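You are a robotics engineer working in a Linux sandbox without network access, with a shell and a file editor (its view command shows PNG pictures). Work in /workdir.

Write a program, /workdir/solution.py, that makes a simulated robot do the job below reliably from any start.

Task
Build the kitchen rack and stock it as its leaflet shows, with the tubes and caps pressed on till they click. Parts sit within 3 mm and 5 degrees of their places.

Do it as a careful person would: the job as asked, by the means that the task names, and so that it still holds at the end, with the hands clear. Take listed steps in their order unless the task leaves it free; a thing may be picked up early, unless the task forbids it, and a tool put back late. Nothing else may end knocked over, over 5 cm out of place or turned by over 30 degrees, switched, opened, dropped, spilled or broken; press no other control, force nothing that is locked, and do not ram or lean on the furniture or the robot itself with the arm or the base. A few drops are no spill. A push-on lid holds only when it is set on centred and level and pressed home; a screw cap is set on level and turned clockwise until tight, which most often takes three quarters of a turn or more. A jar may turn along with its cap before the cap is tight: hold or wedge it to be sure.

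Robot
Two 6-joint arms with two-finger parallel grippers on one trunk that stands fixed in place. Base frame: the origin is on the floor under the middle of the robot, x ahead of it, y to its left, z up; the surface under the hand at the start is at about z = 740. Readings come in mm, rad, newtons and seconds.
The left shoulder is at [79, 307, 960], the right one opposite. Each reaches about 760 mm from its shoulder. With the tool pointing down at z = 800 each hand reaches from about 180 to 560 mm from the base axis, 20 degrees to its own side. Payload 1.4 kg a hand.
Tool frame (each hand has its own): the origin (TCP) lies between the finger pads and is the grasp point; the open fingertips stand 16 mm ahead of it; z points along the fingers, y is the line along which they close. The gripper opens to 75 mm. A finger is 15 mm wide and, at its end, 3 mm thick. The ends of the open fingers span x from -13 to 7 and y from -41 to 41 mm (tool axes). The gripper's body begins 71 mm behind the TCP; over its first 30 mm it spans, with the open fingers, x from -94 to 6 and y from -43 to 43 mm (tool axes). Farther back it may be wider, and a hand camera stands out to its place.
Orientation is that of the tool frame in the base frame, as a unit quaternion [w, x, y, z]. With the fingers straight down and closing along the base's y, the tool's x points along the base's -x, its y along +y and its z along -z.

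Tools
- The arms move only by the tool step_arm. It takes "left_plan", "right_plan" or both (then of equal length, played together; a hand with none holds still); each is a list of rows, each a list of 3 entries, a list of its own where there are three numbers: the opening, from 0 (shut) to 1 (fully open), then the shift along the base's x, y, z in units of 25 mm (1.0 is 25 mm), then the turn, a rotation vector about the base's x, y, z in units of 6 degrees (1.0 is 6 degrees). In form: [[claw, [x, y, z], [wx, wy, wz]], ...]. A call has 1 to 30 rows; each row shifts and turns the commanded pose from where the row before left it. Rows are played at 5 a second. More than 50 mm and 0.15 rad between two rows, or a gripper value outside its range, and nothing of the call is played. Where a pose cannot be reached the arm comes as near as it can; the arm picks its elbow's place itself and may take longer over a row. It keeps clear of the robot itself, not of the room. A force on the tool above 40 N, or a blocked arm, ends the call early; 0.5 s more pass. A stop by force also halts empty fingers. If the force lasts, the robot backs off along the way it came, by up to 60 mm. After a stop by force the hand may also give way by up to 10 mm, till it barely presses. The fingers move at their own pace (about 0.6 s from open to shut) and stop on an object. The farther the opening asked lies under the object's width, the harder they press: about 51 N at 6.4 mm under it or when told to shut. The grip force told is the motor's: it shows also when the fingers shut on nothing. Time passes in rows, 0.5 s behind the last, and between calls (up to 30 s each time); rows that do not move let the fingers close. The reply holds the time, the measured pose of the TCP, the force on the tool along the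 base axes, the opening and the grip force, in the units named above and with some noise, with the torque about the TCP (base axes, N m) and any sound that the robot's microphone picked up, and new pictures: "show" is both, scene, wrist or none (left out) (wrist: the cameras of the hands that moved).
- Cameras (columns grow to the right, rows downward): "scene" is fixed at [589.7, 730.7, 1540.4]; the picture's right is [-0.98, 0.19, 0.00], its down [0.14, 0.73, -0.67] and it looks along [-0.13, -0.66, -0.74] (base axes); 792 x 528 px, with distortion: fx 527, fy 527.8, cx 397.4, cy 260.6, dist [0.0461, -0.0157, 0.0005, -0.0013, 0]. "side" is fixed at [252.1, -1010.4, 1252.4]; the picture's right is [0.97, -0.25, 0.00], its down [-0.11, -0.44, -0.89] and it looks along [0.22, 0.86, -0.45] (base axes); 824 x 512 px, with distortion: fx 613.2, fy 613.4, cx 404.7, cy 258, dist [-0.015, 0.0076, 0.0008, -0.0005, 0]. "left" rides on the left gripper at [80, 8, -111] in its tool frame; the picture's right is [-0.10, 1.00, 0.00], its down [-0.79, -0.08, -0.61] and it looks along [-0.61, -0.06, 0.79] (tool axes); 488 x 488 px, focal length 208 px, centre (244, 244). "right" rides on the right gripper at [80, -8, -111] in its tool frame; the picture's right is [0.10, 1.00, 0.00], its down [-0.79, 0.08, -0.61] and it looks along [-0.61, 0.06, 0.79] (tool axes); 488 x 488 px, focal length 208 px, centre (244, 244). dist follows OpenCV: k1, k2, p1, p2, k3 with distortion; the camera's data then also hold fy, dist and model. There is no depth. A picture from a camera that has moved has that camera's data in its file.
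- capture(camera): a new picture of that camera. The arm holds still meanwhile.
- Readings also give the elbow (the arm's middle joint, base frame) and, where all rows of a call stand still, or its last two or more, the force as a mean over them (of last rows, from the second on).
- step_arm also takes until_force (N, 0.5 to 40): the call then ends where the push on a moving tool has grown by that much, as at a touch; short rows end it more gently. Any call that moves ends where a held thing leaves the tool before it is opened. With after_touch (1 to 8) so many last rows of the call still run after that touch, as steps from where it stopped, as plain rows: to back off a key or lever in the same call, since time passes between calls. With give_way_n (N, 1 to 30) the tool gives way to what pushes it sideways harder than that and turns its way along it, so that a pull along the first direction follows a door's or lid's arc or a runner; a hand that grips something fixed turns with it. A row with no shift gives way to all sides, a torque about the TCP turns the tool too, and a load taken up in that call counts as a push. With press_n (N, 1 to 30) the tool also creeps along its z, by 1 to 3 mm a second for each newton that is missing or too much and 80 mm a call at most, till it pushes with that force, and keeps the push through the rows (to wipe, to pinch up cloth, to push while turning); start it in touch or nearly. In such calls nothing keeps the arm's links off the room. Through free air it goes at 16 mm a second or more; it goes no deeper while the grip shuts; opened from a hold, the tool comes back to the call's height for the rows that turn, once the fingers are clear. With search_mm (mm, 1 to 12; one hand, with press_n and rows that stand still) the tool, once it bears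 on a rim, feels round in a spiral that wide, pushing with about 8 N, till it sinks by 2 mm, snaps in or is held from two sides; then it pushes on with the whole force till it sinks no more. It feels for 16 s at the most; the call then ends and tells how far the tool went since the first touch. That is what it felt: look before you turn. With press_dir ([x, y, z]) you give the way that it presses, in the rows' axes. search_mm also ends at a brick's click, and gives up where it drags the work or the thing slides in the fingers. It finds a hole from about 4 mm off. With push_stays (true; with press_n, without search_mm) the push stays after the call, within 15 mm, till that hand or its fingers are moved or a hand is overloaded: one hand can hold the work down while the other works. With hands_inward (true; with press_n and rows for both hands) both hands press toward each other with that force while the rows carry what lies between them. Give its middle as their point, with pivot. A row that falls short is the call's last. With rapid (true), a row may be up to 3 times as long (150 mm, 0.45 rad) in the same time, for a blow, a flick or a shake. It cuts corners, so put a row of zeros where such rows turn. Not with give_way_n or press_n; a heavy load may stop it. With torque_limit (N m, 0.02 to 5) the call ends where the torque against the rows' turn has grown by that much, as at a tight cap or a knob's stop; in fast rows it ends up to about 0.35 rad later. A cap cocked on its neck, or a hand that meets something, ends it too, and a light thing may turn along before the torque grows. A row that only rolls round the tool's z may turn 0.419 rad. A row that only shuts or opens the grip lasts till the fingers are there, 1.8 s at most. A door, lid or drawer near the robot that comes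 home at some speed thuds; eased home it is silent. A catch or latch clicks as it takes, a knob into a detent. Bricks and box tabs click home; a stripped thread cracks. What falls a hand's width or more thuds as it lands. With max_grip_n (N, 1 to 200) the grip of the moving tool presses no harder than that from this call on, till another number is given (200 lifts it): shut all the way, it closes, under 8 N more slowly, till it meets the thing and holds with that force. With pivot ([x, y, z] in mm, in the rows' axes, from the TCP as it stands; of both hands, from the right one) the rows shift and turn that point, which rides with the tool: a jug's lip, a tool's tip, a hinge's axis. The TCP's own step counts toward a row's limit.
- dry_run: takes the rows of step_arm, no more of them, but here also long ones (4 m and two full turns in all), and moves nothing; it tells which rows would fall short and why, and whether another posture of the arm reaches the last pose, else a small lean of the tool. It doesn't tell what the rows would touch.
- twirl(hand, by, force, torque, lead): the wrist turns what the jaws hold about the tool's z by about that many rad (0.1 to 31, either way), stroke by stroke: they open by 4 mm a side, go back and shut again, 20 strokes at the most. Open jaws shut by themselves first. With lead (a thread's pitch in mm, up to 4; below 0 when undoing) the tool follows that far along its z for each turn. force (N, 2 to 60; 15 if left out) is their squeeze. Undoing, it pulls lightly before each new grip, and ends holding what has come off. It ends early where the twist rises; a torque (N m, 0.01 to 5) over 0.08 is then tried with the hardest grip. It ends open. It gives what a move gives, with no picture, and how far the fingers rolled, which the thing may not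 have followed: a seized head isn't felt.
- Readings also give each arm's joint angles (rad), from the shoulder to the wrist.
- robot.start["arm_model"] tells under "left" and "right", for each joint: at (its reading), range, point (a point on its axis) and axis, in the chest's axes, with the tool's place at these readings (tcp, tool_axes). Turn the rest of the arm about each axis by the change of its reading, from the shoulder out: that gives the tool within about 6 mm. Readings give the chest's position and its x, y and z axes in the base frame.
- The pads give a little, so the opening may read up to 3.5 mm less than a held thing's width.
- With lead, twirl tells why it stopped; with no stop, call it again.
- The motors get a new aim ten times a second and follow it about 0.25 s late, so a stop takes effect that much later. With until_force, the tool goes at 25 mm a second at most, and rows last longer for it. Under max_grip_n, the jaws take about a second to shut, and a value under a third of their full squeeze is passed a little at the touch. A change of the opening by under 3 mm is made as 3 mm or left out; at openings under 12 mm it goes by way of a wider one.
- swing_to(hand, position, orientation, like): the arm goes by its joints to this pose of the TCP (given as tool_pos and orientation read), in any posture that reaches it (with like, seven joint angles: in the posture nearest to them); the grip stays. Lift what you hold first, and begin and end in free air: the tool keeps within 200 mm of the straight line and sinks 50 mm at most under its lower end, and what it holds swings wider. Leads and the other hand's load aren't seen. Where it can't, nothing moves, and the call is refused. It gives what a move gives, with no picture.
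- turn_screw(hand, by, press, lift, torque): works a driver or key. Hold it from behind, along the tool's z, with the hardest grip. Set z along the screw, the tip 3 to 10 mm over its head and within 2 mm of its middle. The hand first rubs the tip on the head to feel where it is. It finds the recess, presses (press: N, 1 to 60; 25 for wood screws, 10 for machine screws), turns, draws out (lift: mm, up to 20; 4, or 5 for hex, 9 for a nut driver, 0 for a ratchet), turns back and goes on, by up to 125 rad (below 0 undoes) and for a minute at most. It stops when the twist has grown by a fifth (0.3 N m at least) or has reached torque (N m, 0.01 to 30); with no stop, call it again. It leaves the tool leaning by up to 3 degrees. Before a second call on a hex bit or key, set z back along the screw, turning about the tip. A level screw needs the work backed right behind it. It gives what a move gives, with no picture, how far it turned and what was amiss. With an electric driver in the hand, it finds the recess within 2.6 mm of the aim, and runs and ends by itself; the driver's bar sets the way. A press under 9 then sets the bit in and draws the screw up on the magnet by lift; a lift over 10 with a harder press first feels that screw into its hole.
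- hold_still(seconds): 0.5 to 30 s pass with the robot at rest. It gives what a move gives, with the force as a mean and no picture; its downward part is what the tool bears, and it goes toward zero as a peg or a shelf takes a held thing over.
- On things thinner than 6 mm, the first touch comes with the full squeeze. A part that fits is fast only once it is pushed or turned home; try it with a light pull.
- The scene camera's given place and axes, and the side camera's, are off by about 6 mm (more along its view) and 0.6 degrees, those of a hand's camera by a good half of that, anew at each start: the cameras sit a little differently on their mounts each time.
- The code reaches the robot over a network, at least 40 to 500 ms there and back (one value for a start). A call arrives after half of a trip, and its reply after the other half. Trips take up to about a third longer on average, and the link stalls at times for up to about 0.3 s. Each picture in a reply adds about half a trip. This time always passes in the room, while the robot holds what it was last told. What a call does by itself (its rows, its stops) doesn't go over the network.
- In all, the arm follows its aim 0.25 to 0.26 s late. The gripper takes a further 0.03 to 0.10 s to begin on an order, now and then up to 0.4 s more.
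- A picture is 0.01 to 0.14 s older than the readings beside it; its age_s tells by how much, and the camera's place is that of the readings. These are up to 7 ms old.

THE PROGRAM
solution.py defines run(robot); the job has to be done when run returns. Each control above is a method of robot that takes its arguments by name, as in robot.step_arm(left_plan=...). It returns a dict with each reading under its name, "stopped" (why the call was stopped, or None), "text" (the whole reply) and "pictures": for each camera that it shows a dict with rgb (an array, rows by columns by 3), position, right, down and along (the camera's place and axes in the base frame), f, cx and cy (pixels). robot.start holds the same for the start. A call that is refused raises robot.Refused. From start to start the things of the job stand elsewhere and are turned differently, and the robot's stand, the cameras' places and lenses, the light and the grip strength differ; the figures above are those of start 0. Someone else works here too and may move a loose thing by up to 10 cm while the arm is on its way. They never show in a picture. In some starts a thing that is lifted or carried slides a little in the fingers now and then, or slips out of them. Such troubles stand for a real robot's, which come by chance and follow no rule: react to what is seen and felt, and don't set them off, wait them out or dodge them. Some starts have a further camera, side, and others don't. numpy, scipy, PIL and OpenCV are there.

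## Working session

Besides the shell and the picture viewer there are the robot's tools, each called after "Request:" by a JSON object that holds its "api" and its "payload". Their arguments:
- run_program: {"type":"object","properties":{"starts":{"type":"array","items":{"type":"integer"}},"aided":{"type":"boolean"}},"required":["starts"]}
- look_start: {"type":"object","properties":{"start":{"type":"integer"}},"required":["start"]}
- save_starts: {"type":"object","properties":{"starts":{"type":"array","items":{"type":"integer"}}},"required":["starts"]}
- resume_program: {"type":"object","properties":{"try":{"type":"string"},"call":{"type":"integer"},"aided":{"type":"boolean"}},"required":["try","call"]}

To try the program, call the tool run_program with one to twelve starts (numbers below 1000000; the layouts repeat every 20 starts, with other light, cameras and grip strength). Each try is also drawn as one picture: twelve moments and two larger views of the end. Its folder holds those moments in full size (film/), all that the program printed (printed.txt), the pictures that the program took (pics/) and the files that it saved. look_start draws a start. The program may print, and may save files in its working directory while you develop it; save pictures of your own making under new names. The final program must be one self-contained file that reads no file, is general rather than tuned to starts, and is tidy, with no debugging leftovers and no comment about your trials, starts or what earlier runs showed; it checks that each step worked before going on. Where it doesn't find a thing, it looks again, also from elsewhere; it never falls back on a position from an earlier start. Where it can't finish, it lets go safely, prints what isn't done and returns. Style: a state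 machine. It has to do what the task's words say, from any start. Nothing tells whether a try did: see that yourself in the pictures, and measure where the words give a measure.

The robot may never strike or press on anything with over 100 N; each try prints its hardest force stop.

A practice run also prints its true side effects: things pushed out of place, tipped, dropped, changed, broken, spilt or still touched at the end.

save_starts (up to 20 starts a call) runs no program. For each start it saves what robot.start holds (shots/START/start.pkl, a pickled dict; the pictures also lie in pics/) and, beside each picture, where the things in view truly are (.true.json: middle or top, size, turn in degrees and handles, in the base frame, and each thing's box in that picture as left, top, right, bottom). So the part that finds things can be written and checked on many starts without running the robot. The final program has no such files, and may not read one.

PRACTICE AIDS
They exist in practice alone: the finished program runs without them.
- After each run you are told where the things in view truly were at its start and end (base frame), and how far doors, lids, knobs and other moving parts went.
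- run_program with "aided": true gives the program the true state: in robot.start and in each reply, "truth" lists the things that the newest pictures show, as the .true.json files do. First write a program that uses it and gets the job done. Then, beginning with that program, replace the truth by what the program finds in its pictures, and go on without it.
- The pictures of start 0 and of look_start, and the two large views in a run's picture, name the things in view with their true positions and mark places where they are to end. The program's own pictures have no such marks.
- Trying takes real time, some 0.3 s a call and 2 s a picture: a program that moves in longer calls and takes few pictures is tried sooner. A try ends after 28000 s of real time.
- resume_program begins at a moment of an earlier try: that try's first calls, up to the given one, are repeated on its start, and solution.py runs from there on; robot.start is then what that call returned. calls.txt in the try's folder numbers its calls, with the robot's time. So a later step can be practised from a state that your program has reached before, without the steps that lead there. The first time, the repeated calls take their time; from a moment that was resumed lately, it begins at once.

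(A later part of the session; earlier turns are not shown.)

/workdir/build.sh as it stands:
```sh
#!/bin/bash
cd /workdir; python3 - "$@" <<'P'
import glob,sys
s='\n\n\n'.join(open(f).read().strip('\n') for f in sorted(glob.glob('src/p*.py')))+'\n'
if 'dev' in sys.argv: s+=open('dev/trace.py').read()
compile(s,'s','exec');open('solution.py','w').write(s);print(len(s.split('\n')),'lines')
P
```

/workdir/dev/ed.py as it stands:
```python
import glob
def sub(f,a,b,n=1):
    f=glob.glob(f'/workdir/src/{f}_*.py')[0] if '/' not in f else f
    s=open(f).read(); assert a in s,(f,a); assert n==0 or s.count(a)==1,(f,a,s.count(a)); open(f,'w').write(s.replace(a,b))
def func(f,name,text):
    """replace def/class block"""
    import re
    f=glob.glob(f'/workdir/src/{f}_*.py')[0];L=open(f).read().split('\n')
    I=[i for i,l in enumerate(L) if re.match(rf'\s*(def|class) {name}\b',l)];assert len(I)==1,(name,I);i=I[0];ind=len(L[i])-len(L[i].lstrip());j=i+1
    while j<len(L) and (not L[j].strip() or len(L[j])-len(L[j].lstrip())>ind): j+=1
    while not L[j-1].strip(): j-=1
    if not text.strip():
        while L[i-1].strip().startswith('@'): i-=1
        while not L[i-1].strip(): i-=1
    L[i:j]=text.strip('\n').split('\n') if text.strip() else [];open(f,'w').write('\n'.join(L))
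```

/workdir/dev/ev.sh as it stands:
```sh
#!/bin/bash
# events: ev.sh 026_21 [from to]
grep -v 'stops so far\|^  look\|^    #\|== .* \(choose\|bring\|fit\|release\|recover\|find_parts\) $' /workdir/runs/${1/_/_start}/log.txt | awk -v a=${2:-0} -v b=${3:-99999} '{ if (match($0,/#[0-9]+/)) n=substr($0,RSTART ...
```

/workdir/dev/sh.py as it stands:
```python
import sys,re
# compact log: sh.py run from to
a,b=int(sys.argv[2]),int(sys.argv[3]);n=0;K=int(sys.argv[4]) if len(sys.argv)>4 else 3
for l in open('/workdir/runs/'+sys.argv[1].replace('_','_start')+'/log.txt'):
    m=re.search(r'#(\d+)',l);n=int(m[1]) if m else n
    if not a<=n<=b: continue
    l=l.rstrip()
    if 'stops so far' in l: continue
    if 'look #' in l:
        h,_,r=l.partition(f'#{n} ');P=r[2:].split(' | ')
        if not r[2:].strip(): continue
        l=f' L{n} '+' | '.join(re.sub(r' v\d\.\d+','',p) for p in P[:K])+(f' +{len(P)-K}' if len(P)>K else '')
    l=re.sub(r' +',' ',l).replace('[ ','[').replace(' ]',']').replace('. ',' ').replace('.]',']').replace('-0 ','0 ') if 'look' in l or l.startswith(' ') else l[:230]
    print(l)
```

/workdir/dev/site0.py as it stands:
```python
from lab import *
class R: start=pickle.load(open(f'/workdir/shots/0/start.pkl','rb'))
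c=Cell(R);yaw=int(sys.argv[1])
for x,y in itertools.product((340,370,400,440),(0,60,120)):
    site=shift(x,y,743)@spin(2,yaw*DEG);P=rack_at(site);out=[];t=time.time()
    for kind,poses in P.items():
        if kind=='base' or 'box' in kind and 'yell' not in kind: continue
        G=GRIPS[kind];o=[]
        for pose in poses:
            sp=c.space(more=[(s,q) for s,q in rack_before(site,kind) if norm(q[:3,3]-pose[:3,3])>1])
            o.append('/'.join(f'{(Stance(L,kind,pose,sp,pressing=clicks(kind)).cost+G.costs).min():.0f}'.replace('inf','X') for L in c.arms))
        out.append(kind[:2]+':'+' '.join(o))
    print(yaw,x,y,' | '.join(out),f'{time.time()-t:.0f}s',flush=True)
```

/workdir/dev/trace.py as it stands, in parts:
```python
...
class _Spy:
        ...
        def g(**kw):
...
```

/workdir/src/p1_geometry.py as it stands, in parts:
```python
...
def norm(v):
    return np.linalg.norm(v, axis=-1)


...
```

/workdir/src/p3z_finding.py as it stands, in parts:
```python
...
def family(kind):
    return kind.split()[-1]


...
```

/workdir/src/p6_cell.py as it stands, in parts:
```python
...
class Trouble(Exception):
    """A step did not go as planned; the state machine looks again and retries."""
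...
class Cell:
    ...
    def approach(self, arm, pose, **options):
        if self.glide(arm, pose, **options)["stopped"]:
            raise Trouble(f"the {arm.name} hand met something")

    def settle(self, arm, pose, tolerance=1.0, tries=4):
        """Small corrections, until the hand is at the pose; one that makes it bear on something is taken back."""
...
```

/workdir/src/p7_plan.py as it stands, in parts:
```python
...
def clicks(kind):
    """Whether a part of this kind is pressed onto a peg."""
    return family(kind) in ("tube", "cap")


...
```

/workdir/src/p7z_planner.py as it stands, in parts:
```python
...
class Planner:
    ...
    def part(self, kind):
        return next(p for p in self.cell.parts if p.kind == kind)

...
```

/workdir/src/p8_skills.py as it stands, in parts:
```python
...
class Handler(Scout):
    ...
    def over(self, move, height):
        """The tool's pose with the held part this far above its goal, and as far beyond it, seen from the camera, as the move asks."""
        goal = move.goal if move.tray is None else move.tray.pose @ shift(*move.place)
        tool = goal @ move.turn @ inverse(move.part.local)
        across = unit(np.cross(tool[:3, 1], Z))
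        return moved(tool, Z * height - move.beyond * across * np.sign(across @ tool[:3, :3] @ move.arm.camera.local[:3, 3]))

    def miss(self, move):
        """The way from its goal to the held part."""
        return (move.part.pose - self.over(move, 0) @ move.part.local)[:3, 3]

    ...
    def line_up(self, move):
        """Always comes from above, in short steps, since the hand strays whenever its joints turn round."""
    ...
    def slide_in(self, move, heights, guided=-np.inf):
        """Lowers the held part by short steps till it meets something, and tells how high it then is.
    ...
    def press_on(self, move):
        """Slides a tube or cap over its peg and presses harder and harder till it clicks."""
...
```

```bash
cd /workdir/dev; export OMP_NUM_THREADS=1; sed -i 's/pressing=clicks(kind)/on_rack=True/' site0.py; cd ..; ./build.sh dev; python3 -m pyflakes solution.py 2>&1 | head; cd dev; (timeout 500 python3 sim1.py 1 0 2 4 6 8 10 12 > /tmp/a.txt 2>&1 & timeout 500 python3 sim1.py 1 1 3 5 7 9 11 13 > /tmp/b.txt 2>&1; wait); cut -c1-200 /tmp/a.txt /tmp/b.txt | tail -30
```

```text
2592 lines
python3.13: No module named pyflakes
0/1: site [340. 140.] 90 >loL5 >loR12 >baL1 >shR8 >shR10 TOWyeR(t50 sl29 l80) *bl[533. 176.] L1 L1(h23) R3 >yeR13 TOWloL(t40 sl27 l50) L7 L6 L2 R1(h24) R1 R5(h24) R9(h2) R2 R8 L3 R3 L3 R3 R2 OK 15s
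2/3: site [410.   0.] 90 >shR6 >shR8 >baR1 >caR9 TOWyeL(t50 sl33 l80) L1 L1 L1 L9 L1 L3 *sh[ 394. -157.] >shR19 R2 R1 R3 R2 R2 R3 R3 L3 R3 L3 L3 OK 14s
4/5: site [370. -50.] 0 >caR5 >shL9 >shL13 >baR1 >loL11 TOWyeR(t40 sl25 l80) L1(h25) R1 L1 *lo[331. 457.] L2 L1 L2 R1 L2 L2 R2 R2 R2 R3 L3 R3 R3 R2 OK 14s
6/7: site [370.  70.] 0 >piR6 >baL1 TOWyeL(t50 sl34 l80) L1 L1(h24) L1 L3 L1 L2 R2 R1 R3 R10 *pi[ 538. -478.] R2 R3 L3 L3 R3 L3 L3 OK 13s
8/9: site [370.  20.] 0 >caL6 >shR7 >baL1 >shL11 >shR11 TOWyeL(t40 sl31 l80) >yeR16 >blL9 L1 L3 L3 >beL14 >loL18 L1 L1 L2 R2 L2 R5 R9 R2 R2 R3 L3 L3 L3 R1 OK 16s
10/11: site [ 340. -140.] 90 >shR4 *pi[ 318. -111.] >piR5 >baR1 >shR6 TOWyeL(t50 sl49 l50) L1 R1 L1 L3 L2 L4 R1 R1 L1 R3 R2 R2 R3 L3 L3 R6 L3 OK 12s
12/13: site [370. -40.] 0 >loL5 >baR1 >piR6 TOWyeL(t50 sl20 l80) L1 >beL14 L3 L1 L3 L2 L2 R1 *or[ 811. -450.] TOWorR(t50 sl26 l80) L2 R1 R5 R2 R2 R3 L3 R3 L3 L7 OK 14s
1/2: site [370.  90.] 0 >shR8 >shL6 >loL7 >baL1 TOWyeL(t50 sl47 l80) L2 L3 L4 L5 L1 L2 *sh[460. 348.] L1 L2 R1 R2 R2 R2 L3 L3 R3 R3 L3 OK 15s
3/4: site [340. -40.] 80 >shL5 >shR5 >baL1 >orR11 TOWyeL(t65 sl20 l260) L1 L1 L1 L8 L2 *be[603. 357.] L1 R2 R1 L2 R3(h19) R2 R2 L3 R3 L3 L3 R3 OK 13s
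5/6: site [350.   0.] 0 >shR4 >shR7 >loR6 >baL1 >caR24 >piR12 TOWyeL(t50 sl44 l80) L1 R2 L1 L2 L1 L2 R1 R1 R4 R24(h-15) R2 R3 L3 R3 R3 L3 L4 OK 14s
7/8: site [370.  50.] 0 >shR8 >loR8 >baL1 >shR9 TOWyeL(t50 sl37 l110) L1 R1(h24) L2 L6 L1 *be[689. 486.] L2 R2 R1 R2 R9(h2) R2 R2 R3 L3 R3 L3 L2 OK 13s
9/10: site [380. -10.] 80 >caR7 >piR6 >baL1 TOWyeL(t40 sl23 l50) L1 R2 L2 L1 L1 L2 *sh[ 489. -282.] R1 L2 R1 R1 R2 R2 L3 R3 L3 R3 L4 OK 14s
11/12: site [370.  80.] 0 >caL5 >shR13 >loR8 >baL1 TOWpiR(t50 sl111 l30) TOWyeL(t50 sl39 l80) L1 R2(h22) *lo[465. 213.] >loL4 L1 L11 L1 L3 R2 R1 R2 R9(h11) R3 R10 L3 L3 L3 R3 L2 OK 15s
13/14: site [370.  70.] 0 >loL4 >baL1 *sh[576. -51.] >shL8 TOWyeL(t50 sl41 l80) L1 L1 L1 L3 L1 L2 L1 L2(h22) R1 R5 R2 R3 R3 L3 R3 R6 L4 OK 12s
```

Request:
{"api": "run_program", "payload": {"starts": [60,65,62,49,53,57,58,59], "aided": true}}

```text
start 60: the program ran to its end; ended at 1476 s after 765 calls; force stops 0; side effects: none; picture: runs/031_start60/film.png
truly, at the start (base frame, mm): rack base middle [535.0, -65.0, 757.0], turned -98.0 degrees; rack shelf middle [652.0, 285.0, 762.0], turned -95.0 degrees; rack shelf middle [721.0, -418.0, 762.0], turned -113.0 degrees; food bag box middle [495.0, 255.0, 765.0], turned -75.0 degrees; glove box middle [453.0, -313.0, 758.0], turned -97.0 degrees; baking paper box middle [689.0, -55.0, 760.0], turned -92.0 degrees; long tube middle [674.0, 107.0, 751.0], turned 58.0 degrees; short tube middle [282.0, -424.0, 751.0], turned -72.0 degrees; corner cap middle [301.0, -134.0, 750.0], turned 18.0 degrees; long tube middle [335.0, 169.0, 751.0], turned -106.0 degrees; short tube middle [545.0, -366.0, 751.0], turned -137.0 degrees; corner cap middle [499.0, 111.0, 750.0],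 turned 19.0 degrees; long tube middle [362.0, 61.0, 751.0], turned -7.0 degrees; short tube middle [358.0, -499.0, 751.0], turned -4.0 degrees; corner cap middle [407.0, -58.0, 750.0], turned -57.0 degrees; long tube middle [306.0, 377.0, 751.0], turned 164.0 degrees
truly, at the end (base frame, mm): rack base middle [339.0, 134.0, 757.0], turned -89.0 degrees; rack shelf middle [339.0, 134.0, 856.0], turned -89.0 degrees; rack shelf middle [339.0, 134.0, 934.0], turned -88.0 degrees; food bag box middle [340.0, 134.0, 772.0], turned -89.0 degrees; glove box middle [339.0, 133.0, 868.0], turned -89.0 degrees; baking paper box middle [340.0, 136.0, 948.0], turned -89.0 degrees; long tube middle [286.0, 37.0, 804.0], turned 68.0 degrees; short tube middle [393.0, 232.0, 894.0], turned -74.0 degrees; corner cap middle [286.0, 37.0, 953.0], turned 50.0 degrees; long tube middle [398.0, 40.0, 804.0], turned 96.0 degrees; short tube middle [281.0, 229.0, 894.0], turned -40.0 degrees; corner cap middle [393.0, 232.0, 953.0], turned -30.0 degrees; long tube middle [281.0, 229.0, 804.0], turned -40.0 degrees; short tube middle [398.0, 40.0, 894.0], turned 8.0 degrees; corner cap middle [398.0, 40.0, 953.0], turned -18.0 degrees; long tube middle [393.0, 232.0, 804.0], turned 104.0 degrees
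take: things have moved around the long tube
release: the yellow box is off its place
take: the yellow box can't be made out
The rack is built and stocked.
END t 1476.2 calls 765 cpu 91

start 65: the program ran to its end; ended at 1604 s after 870 calls; force stops 0; side effects: none; picture: runs/031_start65/film.png
truly, at the start (base frame, mm): rack base middle [542.0, 154.0, 757.0], turned -84.0 degrees; rack shelf middle [619.0, 462.0, 762.0], turned -73.0 degrees; rack shelf middle [745.0, -270.0, 762.0], turned -89.0 degrees; food bag box middle [361.0, 519.0, 765.0], turned -73.0 degrees; glove box middle [516.0, -83.0, 758.0], turned -99.0 degrees; baking paper box middle [701.0, 143.0, 760.0], turned -89.0 degrees; long tube middle [332.0, 13.0, 751.0], turned 65.0 degrees; short tube middle [356.0, -60.0, 751.0], turned -61.0 degrees; corner cap middle [692.0, -17.0, 750.0], turned 124.0 degrees; long tube middle [410.0, 362.0, 751.0], turned -103.0 degrees; short tube middle [432.0, -43.0, 751.0], turned -37.0 degrees; corner cap middle [286.0, 336.0, 750.0], turned -170.0 degrees; long tube middle [280.0, 190.0, 751.0], turned -67.0 degrees; short tube middle [377.0, -156.0, 751.0], turned 134.0 degrees; corner cap middle [383.0, 116.0, 750.0], turned 142.0 degrees; long tube middle [388.0, 222.0, 751.0], turned -31.0 degrees
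truly, at the end (base frame, mm): rack base middle [342.0, -100.0, 757.0], turned -90.0 degrees; rack shelf middle [342.0, -100.0, 856.0], turned -90.0 degrees; rack shelf middle [342.0, -100.0, 934.0], turned -91.0 degrees; food bag box middle [342.0, -101.0, 772.0], turned 89.0 degrees; glove box middle [342.0, -101.0, 868.0], turned -90.0 degrees; baking paper box middle [342.0, -101.0, 948.0], turned -91.0 degrees; long tube middle [397.0, -197.0, 804.0], turned -105.0 degrees; short tube middle [287.0, -4.0, 894.0], turned -62.0 degrees; corner cap middle [285.0, -196.0, 953.0], turned 36.0 degrees; long tube middle [399.0, -5.0, 804.0], turned 53.0 degrees; short tube middle [398.0, -197.0, 894.0], turned -89.0 degrees; corner cap middle [287.0, -4.0, 953.0], turned 19.0 degrees; long tube middle [285.0, -196.0, 804.0], turned 54.0 degrees; short tube middle [286.0, -196.0, 894.0], turned -115.0 degrees; corner cap middle [399.0, -5.0, 953.0], turned 143.0 degrees; long tube middle [287.0, -4.0, 804.0], turned -99.0 degrees
take: things have moved around the long tube
fit: the orange shelf does not go home
The rack is built and stocked.
END t 1603.6 calls 870 cpu 95

start 62: the program ran to its end; ended at 1243 s after 748 calls; force stops 0; side effects: none; picture: runs/031_start62/film.png
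truly, at the start (base frame, mm): rack base middle [558.0, 62.0, 757.0], turned -89.0 degrees; rack shelf middle [772.0, 413.0, 762.0], turned 20.0 degrees; rack shelf middle [773.0, -294.0, 762.0], turned -2.0 degrees; food bag box middle [541.0, 390.0, 765.0], turned -85.0 degrees; glove box middle [519.0, -259.0, 758.0], turned 125.0 degrees; baking paper box middle [693.0, 71.0, 760.0], turned -93.0 degrees; long tube middle [350.0, 304.0, 751.0], turned -127.0 degrees; short tube middle [244.0, -227.0, 751.0], turned 93.0 degrees; corner cap middle [332.0, 151.0, 750.0], turned 39.0 degrees; long tube middle [477.0, 227.0, 751.0], turned -91.0 degrees; short tube middle [428.0, 21.0, 751.0], turned -126.0 degrees; corner cap middle [692.0, 195.0, 750.0], turned -102.0 degrees; long tube middle [320.0, 427.0, 751.0], turned -99.0 degrees; short tube middle [430.0, -83.0, 751.0], turned 60.0 degrees; corner cap middle [649.0, -118.0, 750.0], turned -152.0 degrees; long tube middle [619.0, 235.0, 751.0], turned 53.0 degrees
truly, at the end (base frame, mm): rack base middle [352.0, 44.0, 757.0], turned 1.0 degrees; rack shelf middle [352.0, 44.0, 856.0], turned 1.0 degrees; rack shelf middle [352.0, 45.0, 934.0], turned 1.0 degrees; food bag box middle [353.0, 44.0, 772.0], turned -179.0 degrees; glove box middle [354.0, 44.0, 868.0], turned -179.0 degrees; baking paper box middle [353.0, 44.0, 948.0], turned 1.0 degrees; long tube middle [449.0, -10.0, 804.0], turned -144.0 degrees; short tube middle [449.0, -10.0, 894.0], turned -71.0 degrees; corner cap middle [447.0, 103.0, 953.0], turned 41.0 degrees; long tube middle [447.0, 102.0, 804.0], turned 73.0 degrees; short tube middle [257.0, -14.0, 894.0], turned -71.0 degrees; corner cap middle [258.0, -13.0, 953.0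], turned 161.0 degrees; long tube middle [255.0, 98.0, 804.0], turned 74.0 degrees; short tube middle [255.0, 98.0, 894.0], turned -33.0 degrees; corner cap middle [255.0, 98.0, 953.0], turned -36.0 degrees; long tube middle [257.0, -14.0, 804.0], turned 42.0 degrees
tow: things have moved around the beige shelf
The rack is built and stocked.
END t 1242.6 calls 748 cpu 82

start 49: the program ran to its end; ended at 1273 s after 719 calls; force stops 0; side effects: none; picture: runs/031_start49/film.png
truly, at the start (base frame, mm): rack base middle [551.0, 110.0, 757.0], turned -90.0 degrees; rack shelf middle [688.0, 509.0, 762.0], turned -10.0 degrees; rack shelf middle [662.0, -160.0, 762.0], turned -87.0 degrees; food bag box middle [487.0, 489.0, 765.0], turned -85.0 degrees; glove box middle [333.0, 38.0, 758.0], turned -2.0 degrees; baking paper box middle [689.0, 132.0, 760.0], turned 100.0 degrees; long tube middle [244.0, 342.0, 751.0], turned -140.0 degrees; short tube middle [446.0, -218.0, 751.0], turned -107.0 degrees; corner cap middle [620.0, 373.0, 750.0], turned -171.0 degrees; long tube middle [379.0, 355.0, 751.0], turned 177.0 degrees; short tube middle [344.0, 190.0, 751.0], turned 92.0 degrees; corner cap middle [523.0, -81.0, 750.0], turned -121.0 degrees; long tube middle [226.0, 402.0, 751.0], turned 57.0 degrees; short tube middle [422.0, -298.0, 751.0], turned 43.0 degrees; corner cap middle [303.0, -40.0, 750.0], turned -55.0 degrees; long tube middle [259.0, 140.0, 751.0], turned -141.0 degrees
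truly, at the end (base frame, mm): rack base middle [396.0, 100.0, 757.0], turned -90.0 degrees; rack shelf middle [397.0, 100.0, 856.0], turned -90.0 degrees; rack shelf middle [396.0, 100.0, 934.0], turned -90.0 degrees; food bag box middle [397.0, 100.0, 772.0], turned 90.0 degrees; glove box middle [397.0, 99.0, 868.0], turned 89.0 degrees; baking paper box middle [397.0, 99.0, 948.0], turned 90.0 degrees; long tube middle [452.0, 4.0, 804.0], turned -136.0 degrees; short tube middle [340.0, 4.0, 894.0], turned -54.0 degrees; corner cap middle [340.0, 4.0, 953.0], turned -178.0 degrees; long tube middle [452.0, 196.0, 804.0], turned 97.0 degrees; short tube middle [453.0, 196.0, 894.0], turned 76.0 degrees; corner cap middle [452.0, 3.0, 953.0], turned -83.0 degrees; long tube middle [340.0, 196.0, 804.0], turned 78.0 degrees; short tube middle [452.0, 4.0, 894.0], turned -77.0 degrees; corner cap middle [341.0, 196.0, 953.0], turned -24.0 degrees; long tube middle [340.0, 4.0, 804.0], turned 82.0 degrees
take: the base can't be made out
bring: no free way for the left arm
The rack is built and stocked.
END t 1272.8 calls 719 cpu 85

start 53: the program ran to its end; ended at 1303 s after 757 calls; force stops 0; side effects: none; picture: runs/031_start53/film.png
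truly, at the start (base frame, mm): rack base middle [560.0, 78.0, 757.0], turned -93.0 degrees; rack shelf middle [717.0, 480.0, 762.0], turned 139.0 degrees; rack shelf middle [760.0, -280.0, 762.0], turned 82.0 degrees; food bag box middle [497.0, 425.0, 765.0], turned -106.0 degrees; glove box middle [496.0, -190.0, 758.0], turned -89.0 degrees; baking paper box middle [699.0, 141.0, 760.0], turned -94.0 degrees; long tube middle [462.0, 246.0, 751.0], turned 106.0 degrees; short tube middle [338.0, 216.0, 751.0], turned -89.0 degrees; corner cap middle [688.0, -24.0, 750.0], turned -7.0 degrees; long tube middle [384.0, 102.0, 751.0], turned 81.0 degrees; short tube middle [633.0, -118.0, 751.0], turned 17.0 degrees; corner cap middle [716.0, 305.0, 750.0], turned 8.0 degrees; long tube middle [262.0, 323.0, 751.0], turned 106.0 degrees; short tube middle [333.0, -111.0, 751.0], turned 134.0 degrees; corner cap middle [372.0, -44.0, 750.0], turned 66.0 degrees; long tube middle [565.0, 282.0, 751.0], turned -67.0 degrees
truly, at the end (base frame, mm): rack base middle [340.0, -135.0, 757.0], turned -89.0 degrees; rack shelf middle [340.0, -135.0, 856.0], turned 91.0 degrees; rack shelf middle [340.0, -135.0, 934.0], turned 91.0 degrees; food bag box middle [341.0, -134.0, 772.0], turned 91.0 degrees; glove box middle [341.0, -135.0, 868.0], turned -89.0 degrees; baking paper box middle [341.0, -136.0, 948.0], turned -90.0 degrees; long tube middle [283.0, -40.0, 804.0], turned 36.0 degrees; short tube middle [285.0, -231.0, 894.0], turned 66.0 degrees; corner cap middle [395.0, -38.0, 953.0], turned -24.0 degrees; long tube middle [395.0, -38.0, 804.0], turned 54.0 degrees; short tube middle [397.0, -230.0, 894.0], turned -95.0 degrees; corner cap middle [285.0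, -231.0, 953.0], turned -92.0 degrees; long tube middle [398.0, -230.0, 804.0], turned 67.0 degrees; short tube middle [395.0, -38.0, 894.0], turned -86.0 degrees; corner cap middle [397.0, -230.0, 953.0], turned 150.0 degrees; long tube middle [286.0, -232.0, 804.0], turned 49.0 degrees
The rack is built and stocked.
END t 1303.3 calls 757 cpu 82

start 57: the program ran to its end; ended at 1159 s after 675 calls; force stops 0; side effects: none; picture: runs/031_start57/film.png
truly, at the start (base frame, mm): rack base middle [571.0, 113.0, 757.0], turned -89.0 degrees; rack shelf middle [695.0, 497.0, 762.0], turned 6.0 degrees; rack shelf middle [715.0, -203.0, 762.0], turned -113.0 degrees; food bag box middle [493.0, 370.0, 765.0], turned -95.0 degrees; glove box middle [534.0, -247.0, 758.0], turned 90.0 degrees; baking paper box middle [700.0, 109.0, 760.0], turned -88.0 degrees; long tube middle [420.0, 216.0, 751.0], turned -60.0 degrees; short tube middle [293.0, -284.0, 751.0], turned -93.0 degrees; corner cap middle [277.0, 287.0, 750.0], turned 120.0 degrees; long tube middle [282.0, 387.0, 751.0], turned -157.0 degrees; short tube middle [372.0, -96.0, 751.0], turned 101.0 degrees; corner cap middle [596.0, 328.0, 750.0], turned 134.0 degrees; long tube middle [504.0, 539.0, 751.0], turned -81.0 degrees; short tube middle [369.0, -229.0, 751.0], turned -139.0 degrees; corner cap middle [362.0, 238.0, 750.0], turned -98.0 degrees; long tube middle [329.0, 461.0, 751.0], turned 72.0 degrees
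truly, at the end (base frame, mm): rack base middle [371.0, 80.0, 757.0], turned 180.0 degrees; rack shelf middle [371.0, 79.0, 856.0], turned 0.0 degrees; rack shelf middle [371.0, 79.0, 934.0], turned 0.0 degrees; food bag box middle [372.0, 79.0, 772.0], turned 180.0 degrees; glove box middle [370.0, 81.0, 868.0], turned 0.0 degrees; baking paper box middle [371.0, 78.0, 948.0], turned -1.0 degrees; long tube middle [467.0, 23.0, 804.0], turned -142.0 degrees; short tube middle [275.0, 135.0, 894.0], turned -48.0 degrees; corner cap middle [467.0, 136.0, 953.0], turned 174.0 degrees; long tube middle [275.0, 24.0, 804.0], turned 61.0 degrees; short tube middle [467.0, 136.0, 894.0], turned 62.0 degrees; corner cap middle [275.0, 135.0, 953.0], turned 39.0 degrees; long tube middle [275.0, 136.0, 804.0], turned 96.0 degrees; short tube middle [467.0, 24.0, 894.0], turned -72.0 degrees; corner cap middle [467.0, 24.0, 953.0], turned -111.0 degrees; long tube middle [467.0, 135.0, 804.0], turned 96.0 degrees
The rack is built and stocked.
END t 1159.3 calls 675 cpu 81

start 58: the program ran to its end; ended at 1284 s after 740 calls; force stops 0; side effects: none; picture: runs/031_start58/film.png
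truly, at the start (base frame, mm): rack base middle [561.0, -42.0, 757.0], turned -90.0 degrees; rack shelf middle [660.0, 286.0, 762.0], turned -94.0 degrees; rack shelf middle [689.0, -443.0, 762.0], turned 10.0 degrees; food bag box middle [477.0, 369.0, 765.0], turned 102.0 degrees; glove box middle [429.0, -295.0, 758.0], turned -107.0 degrees; baking paper box middle [693.0, -25.0, 760.0], turned -89.0 degrees; long tube middle [264.0, 52.0, 751.0], turned -62.0 degrees; short tube middle [405.0, -68.0, 751.0], turned -76.0 degrees; corner cap middle [596.0, 129.0, 750.0], turned -40.0 degrees; long tube middle [323.0, 125.0, 751.0], turned 112.0 degrees; short tube middle [532.0, -196.0, 751.0], turned 90.0 degrees; corner cap middle [408.0, 130.0, 750.0], turned -150.0 degrees; long tube middle [489.0, 176.0, 751.0], turned 138.0 degrees; short tube middle [419.0, -490.0, 751.0], turned 34.0 degrees; corner cap middle [442.0, -151.0, 750.0], turned -131.0 degrees; long tube middle [340.0, 252.0, 751.0], turned 155.0 degrees
truly, at the end (base frame, mm): rack base middle [382.0, -36.0, 757.0], turned -171.0 degrees; rack shelf middle [383.0, -36.0, 856.0], turned -171.0 degrees; rack shelf middle [383.0, -36.0, 934.0], turned 9.0 degrees; food bag box middle [383.0, -36.0, 772.0], turned 9.0 degrees; glove box middle [384.0, -37.0, 868.0], turned -171.0 degrees; baking paper box middle [382.0, -36.0, 948.0], turned 9.0 degrees; long tube middle [279.0, 4.0, 804.0], turned 63.0 degrees; short tube middle [469.0, 34.0, 894.0], turned 128.0 degrees; corner cap middle [279.0, 5.0, 953.0], turned -133.0 degrees; long tube middle [486.0, -77.0, 804.0], turned 62.0 degrees; short tube middle [279.0, 4.0, 894.0], turned -38.0 degrees; corner cap middle [469.0, 35.0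, 953.0], turned 168.0 degrees; long tube middle [296.0, -106.0, 804.0], turned 44.0 degrees; short tube middle [486.0, -76.0, 894.0], turned -75.0 degrees; corner cap middle [297.0, -106.0, 953.0], turned 133.0 degrees; long tube middle [469.0, 34.0, 804.0], turned -140.0 degrees
take: things have moved around the yellow box
The rack is built and stocked.
END t 1284.2 calls 740 cpu 84

start 59: the program ran to its end; ended at 1612 s after 813 calls; force stops 0; side effects: none; picture: runs/031_start59/film.png
truly, at the start (base frame, mm): rack base middle [550.0, 193.0, 757.0], turned -85.0 degrees; rack shelf middle [657.0, 463.0, 762.0], turned -88.0 degrees; rack shelf middle [711.0, -222.0, 762.0], turned -157.0 degrees; food bag box middle [521.0, 464.0, 765.0], turned -88.0 degrees; glove box middle [501.0, -206.0, 758.0], turned 68.0 degrees; baking paper box middle [709.0, 182.0, 760.0], turned -87.0 degrees; long tube middle [375.0, 156.0, 751.0], turned 14.0 degrees; short tube middle [410.0, -14.0, 751.0], turned 120.0 degrees; corner cap middle [438.0, 324.0, 750.0], turned -92.0 degrees; long tube middle [279.0, 521.0, 751.0], turned -129.0 degrees; short tube middle [376.0, -127.0, 751.0], turned -61.0 degrees; corner cap middle [432.0, 420.0, 750.0], turned -169.0 degrees; long tube middle [382.0, 275.0, 751.0], turned -153.0 degrees; short tube middle [356.0, -307.0, 751.0], turned 64.0 degrees; corner cap middle [421.0, 494.0, 750.0], turned 49.0 degrees; long tube middle [292.0, 306.0, 751.0], turned -49.0 degrees
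truly, at the end (base frame, mm): rack base middle [370.0, 9.0, 757.0], turned 1.0 degrees; rack shelf middle [370.0, 9.0, 856.0], turned -179.0 degrees; rack shelf middle [370.0, 9.0, 934.0], turned -178.0 degrees; food bag box middle [370.0, 10.0, 772.0], turned -179.0 degrees; glove box middle [371.0, 9.0, 868.0], turned 1.0 degrees; baking paper box middle [370.0, 8.0, 948.0], turned 1.0 degrees; long tube middle [275.0, -49.0, 804.0], turned 39.0 degrees; short tube middle [273.0, 63.0, 894.0], turned -24.0 degrees; corner cap middle [465.0, 68.0, 953.0], turned -142.0 degrees; long tube middle [464.0, 68.0, 804.0], turned -143.0 degrees; short tube middle [467.0, -44.0, 894.0], turned -52.0 degrees; corner cap middle [276.0, -49.0, 953.0], turned 89.0 degrees; long tube middle [467.0, -44.0, 804.0], turned -156.0 degrees; short tube middle [275.0, -49.0, 894.0], turned -48.0 degrees; corner cap middle [273.0, 63.0, 953.0], turned -67.0 degrees; long tube middle [272.0, 63.0, 804.0], turned 76.0 degrees
take: things have moved around the short tube
The rack is built and stocked.
END t 1611.4 calls 813 cpu 98
```

```bash
cd /workdir/dev; cat > tr.sh <<'E'
#!/bin/bash
# troubles of a batch
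for d in /workdir/runs/$1_start*; do echo "--- ${d##*start}: $(awk '{ if (match($0,/#[0-9]+/)) n=substr($0,RSTART,RLENGTH) } /^[a-z_]+: /{printf "%s %s; ", n, $0} /!! .*stopped/{s=$0; sub(/.*hand\): /,"",s); printf "%s [%s]; ", n, substr(s,1,12) substr(s,42,6)} /Traceback/{printf "CRASH "}' $d/log.txt | sed 's/things have moved around the/moved/g')"; done
E
chmod +x tr.sh; ./tr.sh 031; export OMP_NUM_THREADS=1; python3 fe.py 031_60 031_65 031_62 031_49 031_53 031_57 031_58 031_59 | tail -22
```

```text
--- 49: #66 take: the base can't be made out; #639 bring: no free way for the left arm; 
--- 53: 
--- 57: 
--- 58: #707 take: moved yellow box; 
--- 59: #447 take: moved short tube; 
--- 60: #196 take: moved long tube; #706 release: the yellow box is off its place; #712 take: the yellow box can't be made out; 
--- 62: #130 tow: moved beige shelf; 
--- 65: #236 take: moved long tube; #635 fit: the orange shelf does not go home; 
031_65 798 cap left g 7 tries 3 True e [1.3 1.6] [20, 46, 29] elev 8
031_62 573 cap right g 4 tries 3 True e [nan nan] [16, 78, 25] elev 27
031_58 257 long tube left g 3 tries 4 True e [-0.  -0.5] [31, 91, 28, 44] elev -13
031_58 422 short tube right g 2 tries 1 True e [-3.  -0.5] [39, 79, 47] elev -5
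031_59 316 long tube left g 15 tries 3 True e [-1.3 -0.5] [57, 16, 71, 16] elev 81
031_59 760 cap left g 4 tries 2 True e [0.1 1.3] [16, 82, 33, 11] elev 28
long tube 32 first 0.94 mean [-0.56  0.02] sd [0.91 0.89]
short tube 32 first 1.0 mean [-0.41 -0.11] sd [1.16 0.78]
cap 32 first 0.91 mean [0.03 0.13] sd [1.17 0.92]
```

```bash
cd /workdir/dev; cat > f.sh <<'E'
#!/bin/bash
python3 /workdir/dev/sh.py $1 $2 $3 ${4:-2} | sed -E 's/ t[0-9.]+ / /; s/ w[0-9.]+ g[0-9.]+//; s/ s[0-9.]+ \[[^]]*\]\[[^]]*\]//g; s/ lead \[[^]]*\]//' | cut -c1-${5:-170}
E
chmod +x f.sh; ./f.sh 031_65 590 612 3; echo; ./f.sh 031_60 695 730; echo;  ./f.sh 031_49 60 72; ./ev.sh 031_49 600 670
```

```text
 L591 orange s q0.74 n51 T[-7 -2 -2]y-0t1/1
== #591 bring
 L593 orange s q0.73 n50 T[-1 -3 -3]y-0t2/2 | beige sh q0.80 n46 T[-2 -2 -2]y-1t0/0 | base q0.74 n17 T[-1 -2 -2]y-1t0/0 +3
 L596 orange s NO q0.21 n51 T[-2 -3 -9]y1t2/0 | orange s q0.68 n110 T[-2 -2 -4]y1t2/1 | orange s NO q0.67 n111 T[-2 -3 -9]y1t2/0 +6
 L599 orange s q0.68 n111 T[-2 -2 -4]y-0t1/0 | beige sh q0.62 n36 T[-1 -2 -2]y-1t0/0 | beige sh NO q0.74 n39 T[-1 -2 -2]y-1t0/0 +4
== #604 fit
 #605 miss [0.3 0.4 15.3] [0.3 0.1 0.3] F[-3.6 0.2 -0.8]
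 #606 miss [0 1.8 13.1] [0.9 -0.2 0.4] F[4.4 -2 4]
 #607 miss [0 2.1 11.9] [1 -0.4 0] F[3.9 -3.7 7.6]
 #608 miss [3.9 -3.9 23.3] [-1.8 -0.4 -0.5] F[-4.8 0.6 -2.3]
 #609 miss [1.1 -4.2 21.9] [-1.7 0.1 -0.3] F[2.7 -0.3 -0.2]
 #610 miss [0.5 -3.8 22.2] [-1.5 0.3 -0.2] F[3.2 -0.2 -0.4]
 L610 orange s q0.67 n113 T[-2 -3 -5]y0t2/2 | beige sh q0.75 n37 T[-1 -2 -2]y-1t0/0 | base q0.79 n19 T[-1 -2 -2]y-1t0/0 +3
 #611 miss [-0.9 -2.1 20.8] [-0.6 0.1 0.2] F[6.5 -0.3 -0.8]
 #612 miss [0.2 0.1 19.6] [0.2 -0.4 0.3] F[4 -0.6 0.4]

 L697 yellow b q0.75 n38 T[-1 4 -2]y1t0/0 | orange s q0.61 n20 T[-2 3 -1]y1t0/0 +3
 L700 yellow b q0.67 n38 T[-1 5 -4]y0t1/0 | orange s q0.58 n18 T[-2 3 -1]y1t0/0 +3
== #701 fit
 #702 miss [-0.3 -0.5 4.4] [0 0.2 -0.2] F[0.1 0 1.4]
 #703 miss [0.3 -0.2 2.7] [0 0.2 -0.2] F[0 -0.3 1.4]
 #704 miss [0.4 0.4 2] [0.2 0.1 -0.2] F[-0.7 -1 3.6]
 #705 miss [1.6 2.9 1.4] [0.9 -0.3 0.1] F[-0.6 -0.6 5.1]
== #705 release
 #706 miss [1.3 2.6 -1.7] [0.6 0 0.1] F[-0.3 -0.2 1.8]
release: the yellow box is off its place
 L708 orange s q0.74 n26 T[-2 3 -1]y1t0/0 | cap q0.72 n20 T[-2 3 -1]t0/0 +3
== #708 recover
== #710 find_parts
== #710 choose
== #710 take yellow box right cost 4.0 from [342.1 133.1 929.1] to [ 416. -160.  740.] table grip 18 at [ 0.  0. 26.] open 75.0/75.0 z [-0.02, 0.71, -0.71] -> z [0.66, 0.
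 L712 yellow b NO q0.58 n62 T[-1 4 -1]y0t0/0 | yellow b NO q0.59 n63 s0.2 f0.15 [-0.7 -0.1 0.7][-0.1 -0.2 -0] T[-1 4 -1]y0t0/0
take: the yellow box can't be made out
 L714 yellow b NO q0.52 n77 T[-1 4 -1]y0t0/0 | yellow b NO q0.52 n77 s0.3 f0.14 [-0.3 0.3 1.3][-0.1 0 0.1] T[-1 4 -1]y0t0/0
== #714 recover
== #716 find_parts
== #720 choose
== #720 take yellow box right cost 7.6 from [343.1 133.4 929.1] to [ 416. -160.  740.] table grip 15 at [ 0.  0. 26.] open 75.0/75.0 z [-0.01, 0.57, -0.82] -> z [0.53, 0.
 L723 yellow b NO q0.61 n70 T[-2 4 -1]y0t0/0 | yellow b NO q0.61 n70 s0.2 f0.02 [-0.2 0.5 0.5][-0.1 -0.4 -0.2] T[-2 4 -1]y0t0/0
 L725 yellow b q0.51 n82 T[-1 4 -2]y0t0/0 | yellow b NO q0.51 n82 s0.3 f0.22 [-0.6 0.8 0.9][0 -0.6 -0.2] T[-2 4 -1]y0t0/0
 #729 F[3.4 4.3 1.4]

 #60 miss [0.4 -0.2 -0.1] [0.1 -0.1 0.1] F[-0.6 -0.7 4.6]
== #60 release
 #61 miss [0.1 -0.2 -0.6] [0.1 -0.1 0.1] F[-0.3 0.1 2.8]
 L63 pink box q0.93 n67 s1.1 f0.86 [1 0.4 2][0 -0.4 0.2] T[-1 6 0]y-0t0/0
== #63 choose
== #63 take base right cost 0.2 from [555.1 109.  742.9] to [400. 100. 743.] table grip 40 at [ 0.  73.8 13. ] open 20.0/20.0 z [-0.0, 0.64, -0.77] -> z [0.0, 0.64, -0.77
 L66 base NO q0.13 n100 T[-92 -15 -2]y0t0/0 | base NO q0.21 n92 s4.0 f0.20 [-0.9 29.2 -1.6][0.9 -0.2 20.2] T[-92 -15 -2]y0t0/0 +2
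take: the base can't be made out
 L68 base NO q0.17 n99 T[-92 -15 -2]y-0t0/0 | base NO q0.12 n111 s2.6 f0.30 [7.5 -0.7 -0.2][0.1 0.1 -20.5] T[-92 -15 -2]y-0t0/0
== #68 recover
== #71 find_parts
#631 cap left cost 0 from [307 -41 739] to [346 196 945] orange shelf grip 0 open 42/42 sl 25 42
bring: no free way for the left arm
#651 cap right cost 4 from [307 -38 739] to [346 196 945] orange shelf grip 7 open 42/42 sl 78 37
```

```bash
cd /workdir/dev; python3 - <<'E'
from ed import *
func('p8','lower','''
    def lower(self, move, tolerance=np.inf):
        """Lowers a tray or a box, or a small part that goes on the table, till it rests; a box is not pressed, or it would slide."""
        if move.tray is None:
            self.approach(move.arm, self.over(move, 13))
            self.settle(move.arm, self.over(move, 13), 2.0)
            return self.slide_in(move, (8, 4, 1, -1)) < 8
        if family(move.part.kind) == "shelf":
            return self.slide_in(move, (13, 11, 8, 4, -1, -1), 9) < 5
        return self.slide_in(move, (4, 2, 0.5, 1.5)) < 5 and norm(self.miss(move)[:2]) < tolerance
''')
func('p9','fit','''
    def fit(self):
        cell, move = self.cell, self.move
        pressed = move.tray is not None and clicks(move.part.kind)
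        aims = (0,) if move.tray is None else (0, 3, -3, 6, -6) if pressed else (0, 0, 0)
        for attempt, beyond in enumerate(aims):
            move = move._replace(beyond=beyond)
            if attempt:
                cell.line_up(move)
            if cell.press_on(move) if pressed else cell.lower(move, 1.4 + 0.5 * attempt):
                return self.release
        raise Trouble(f"the {move.part.kind} does not go home")
''')
E
cd ..; ./build.sh dev
```

```text
2592 lines
```

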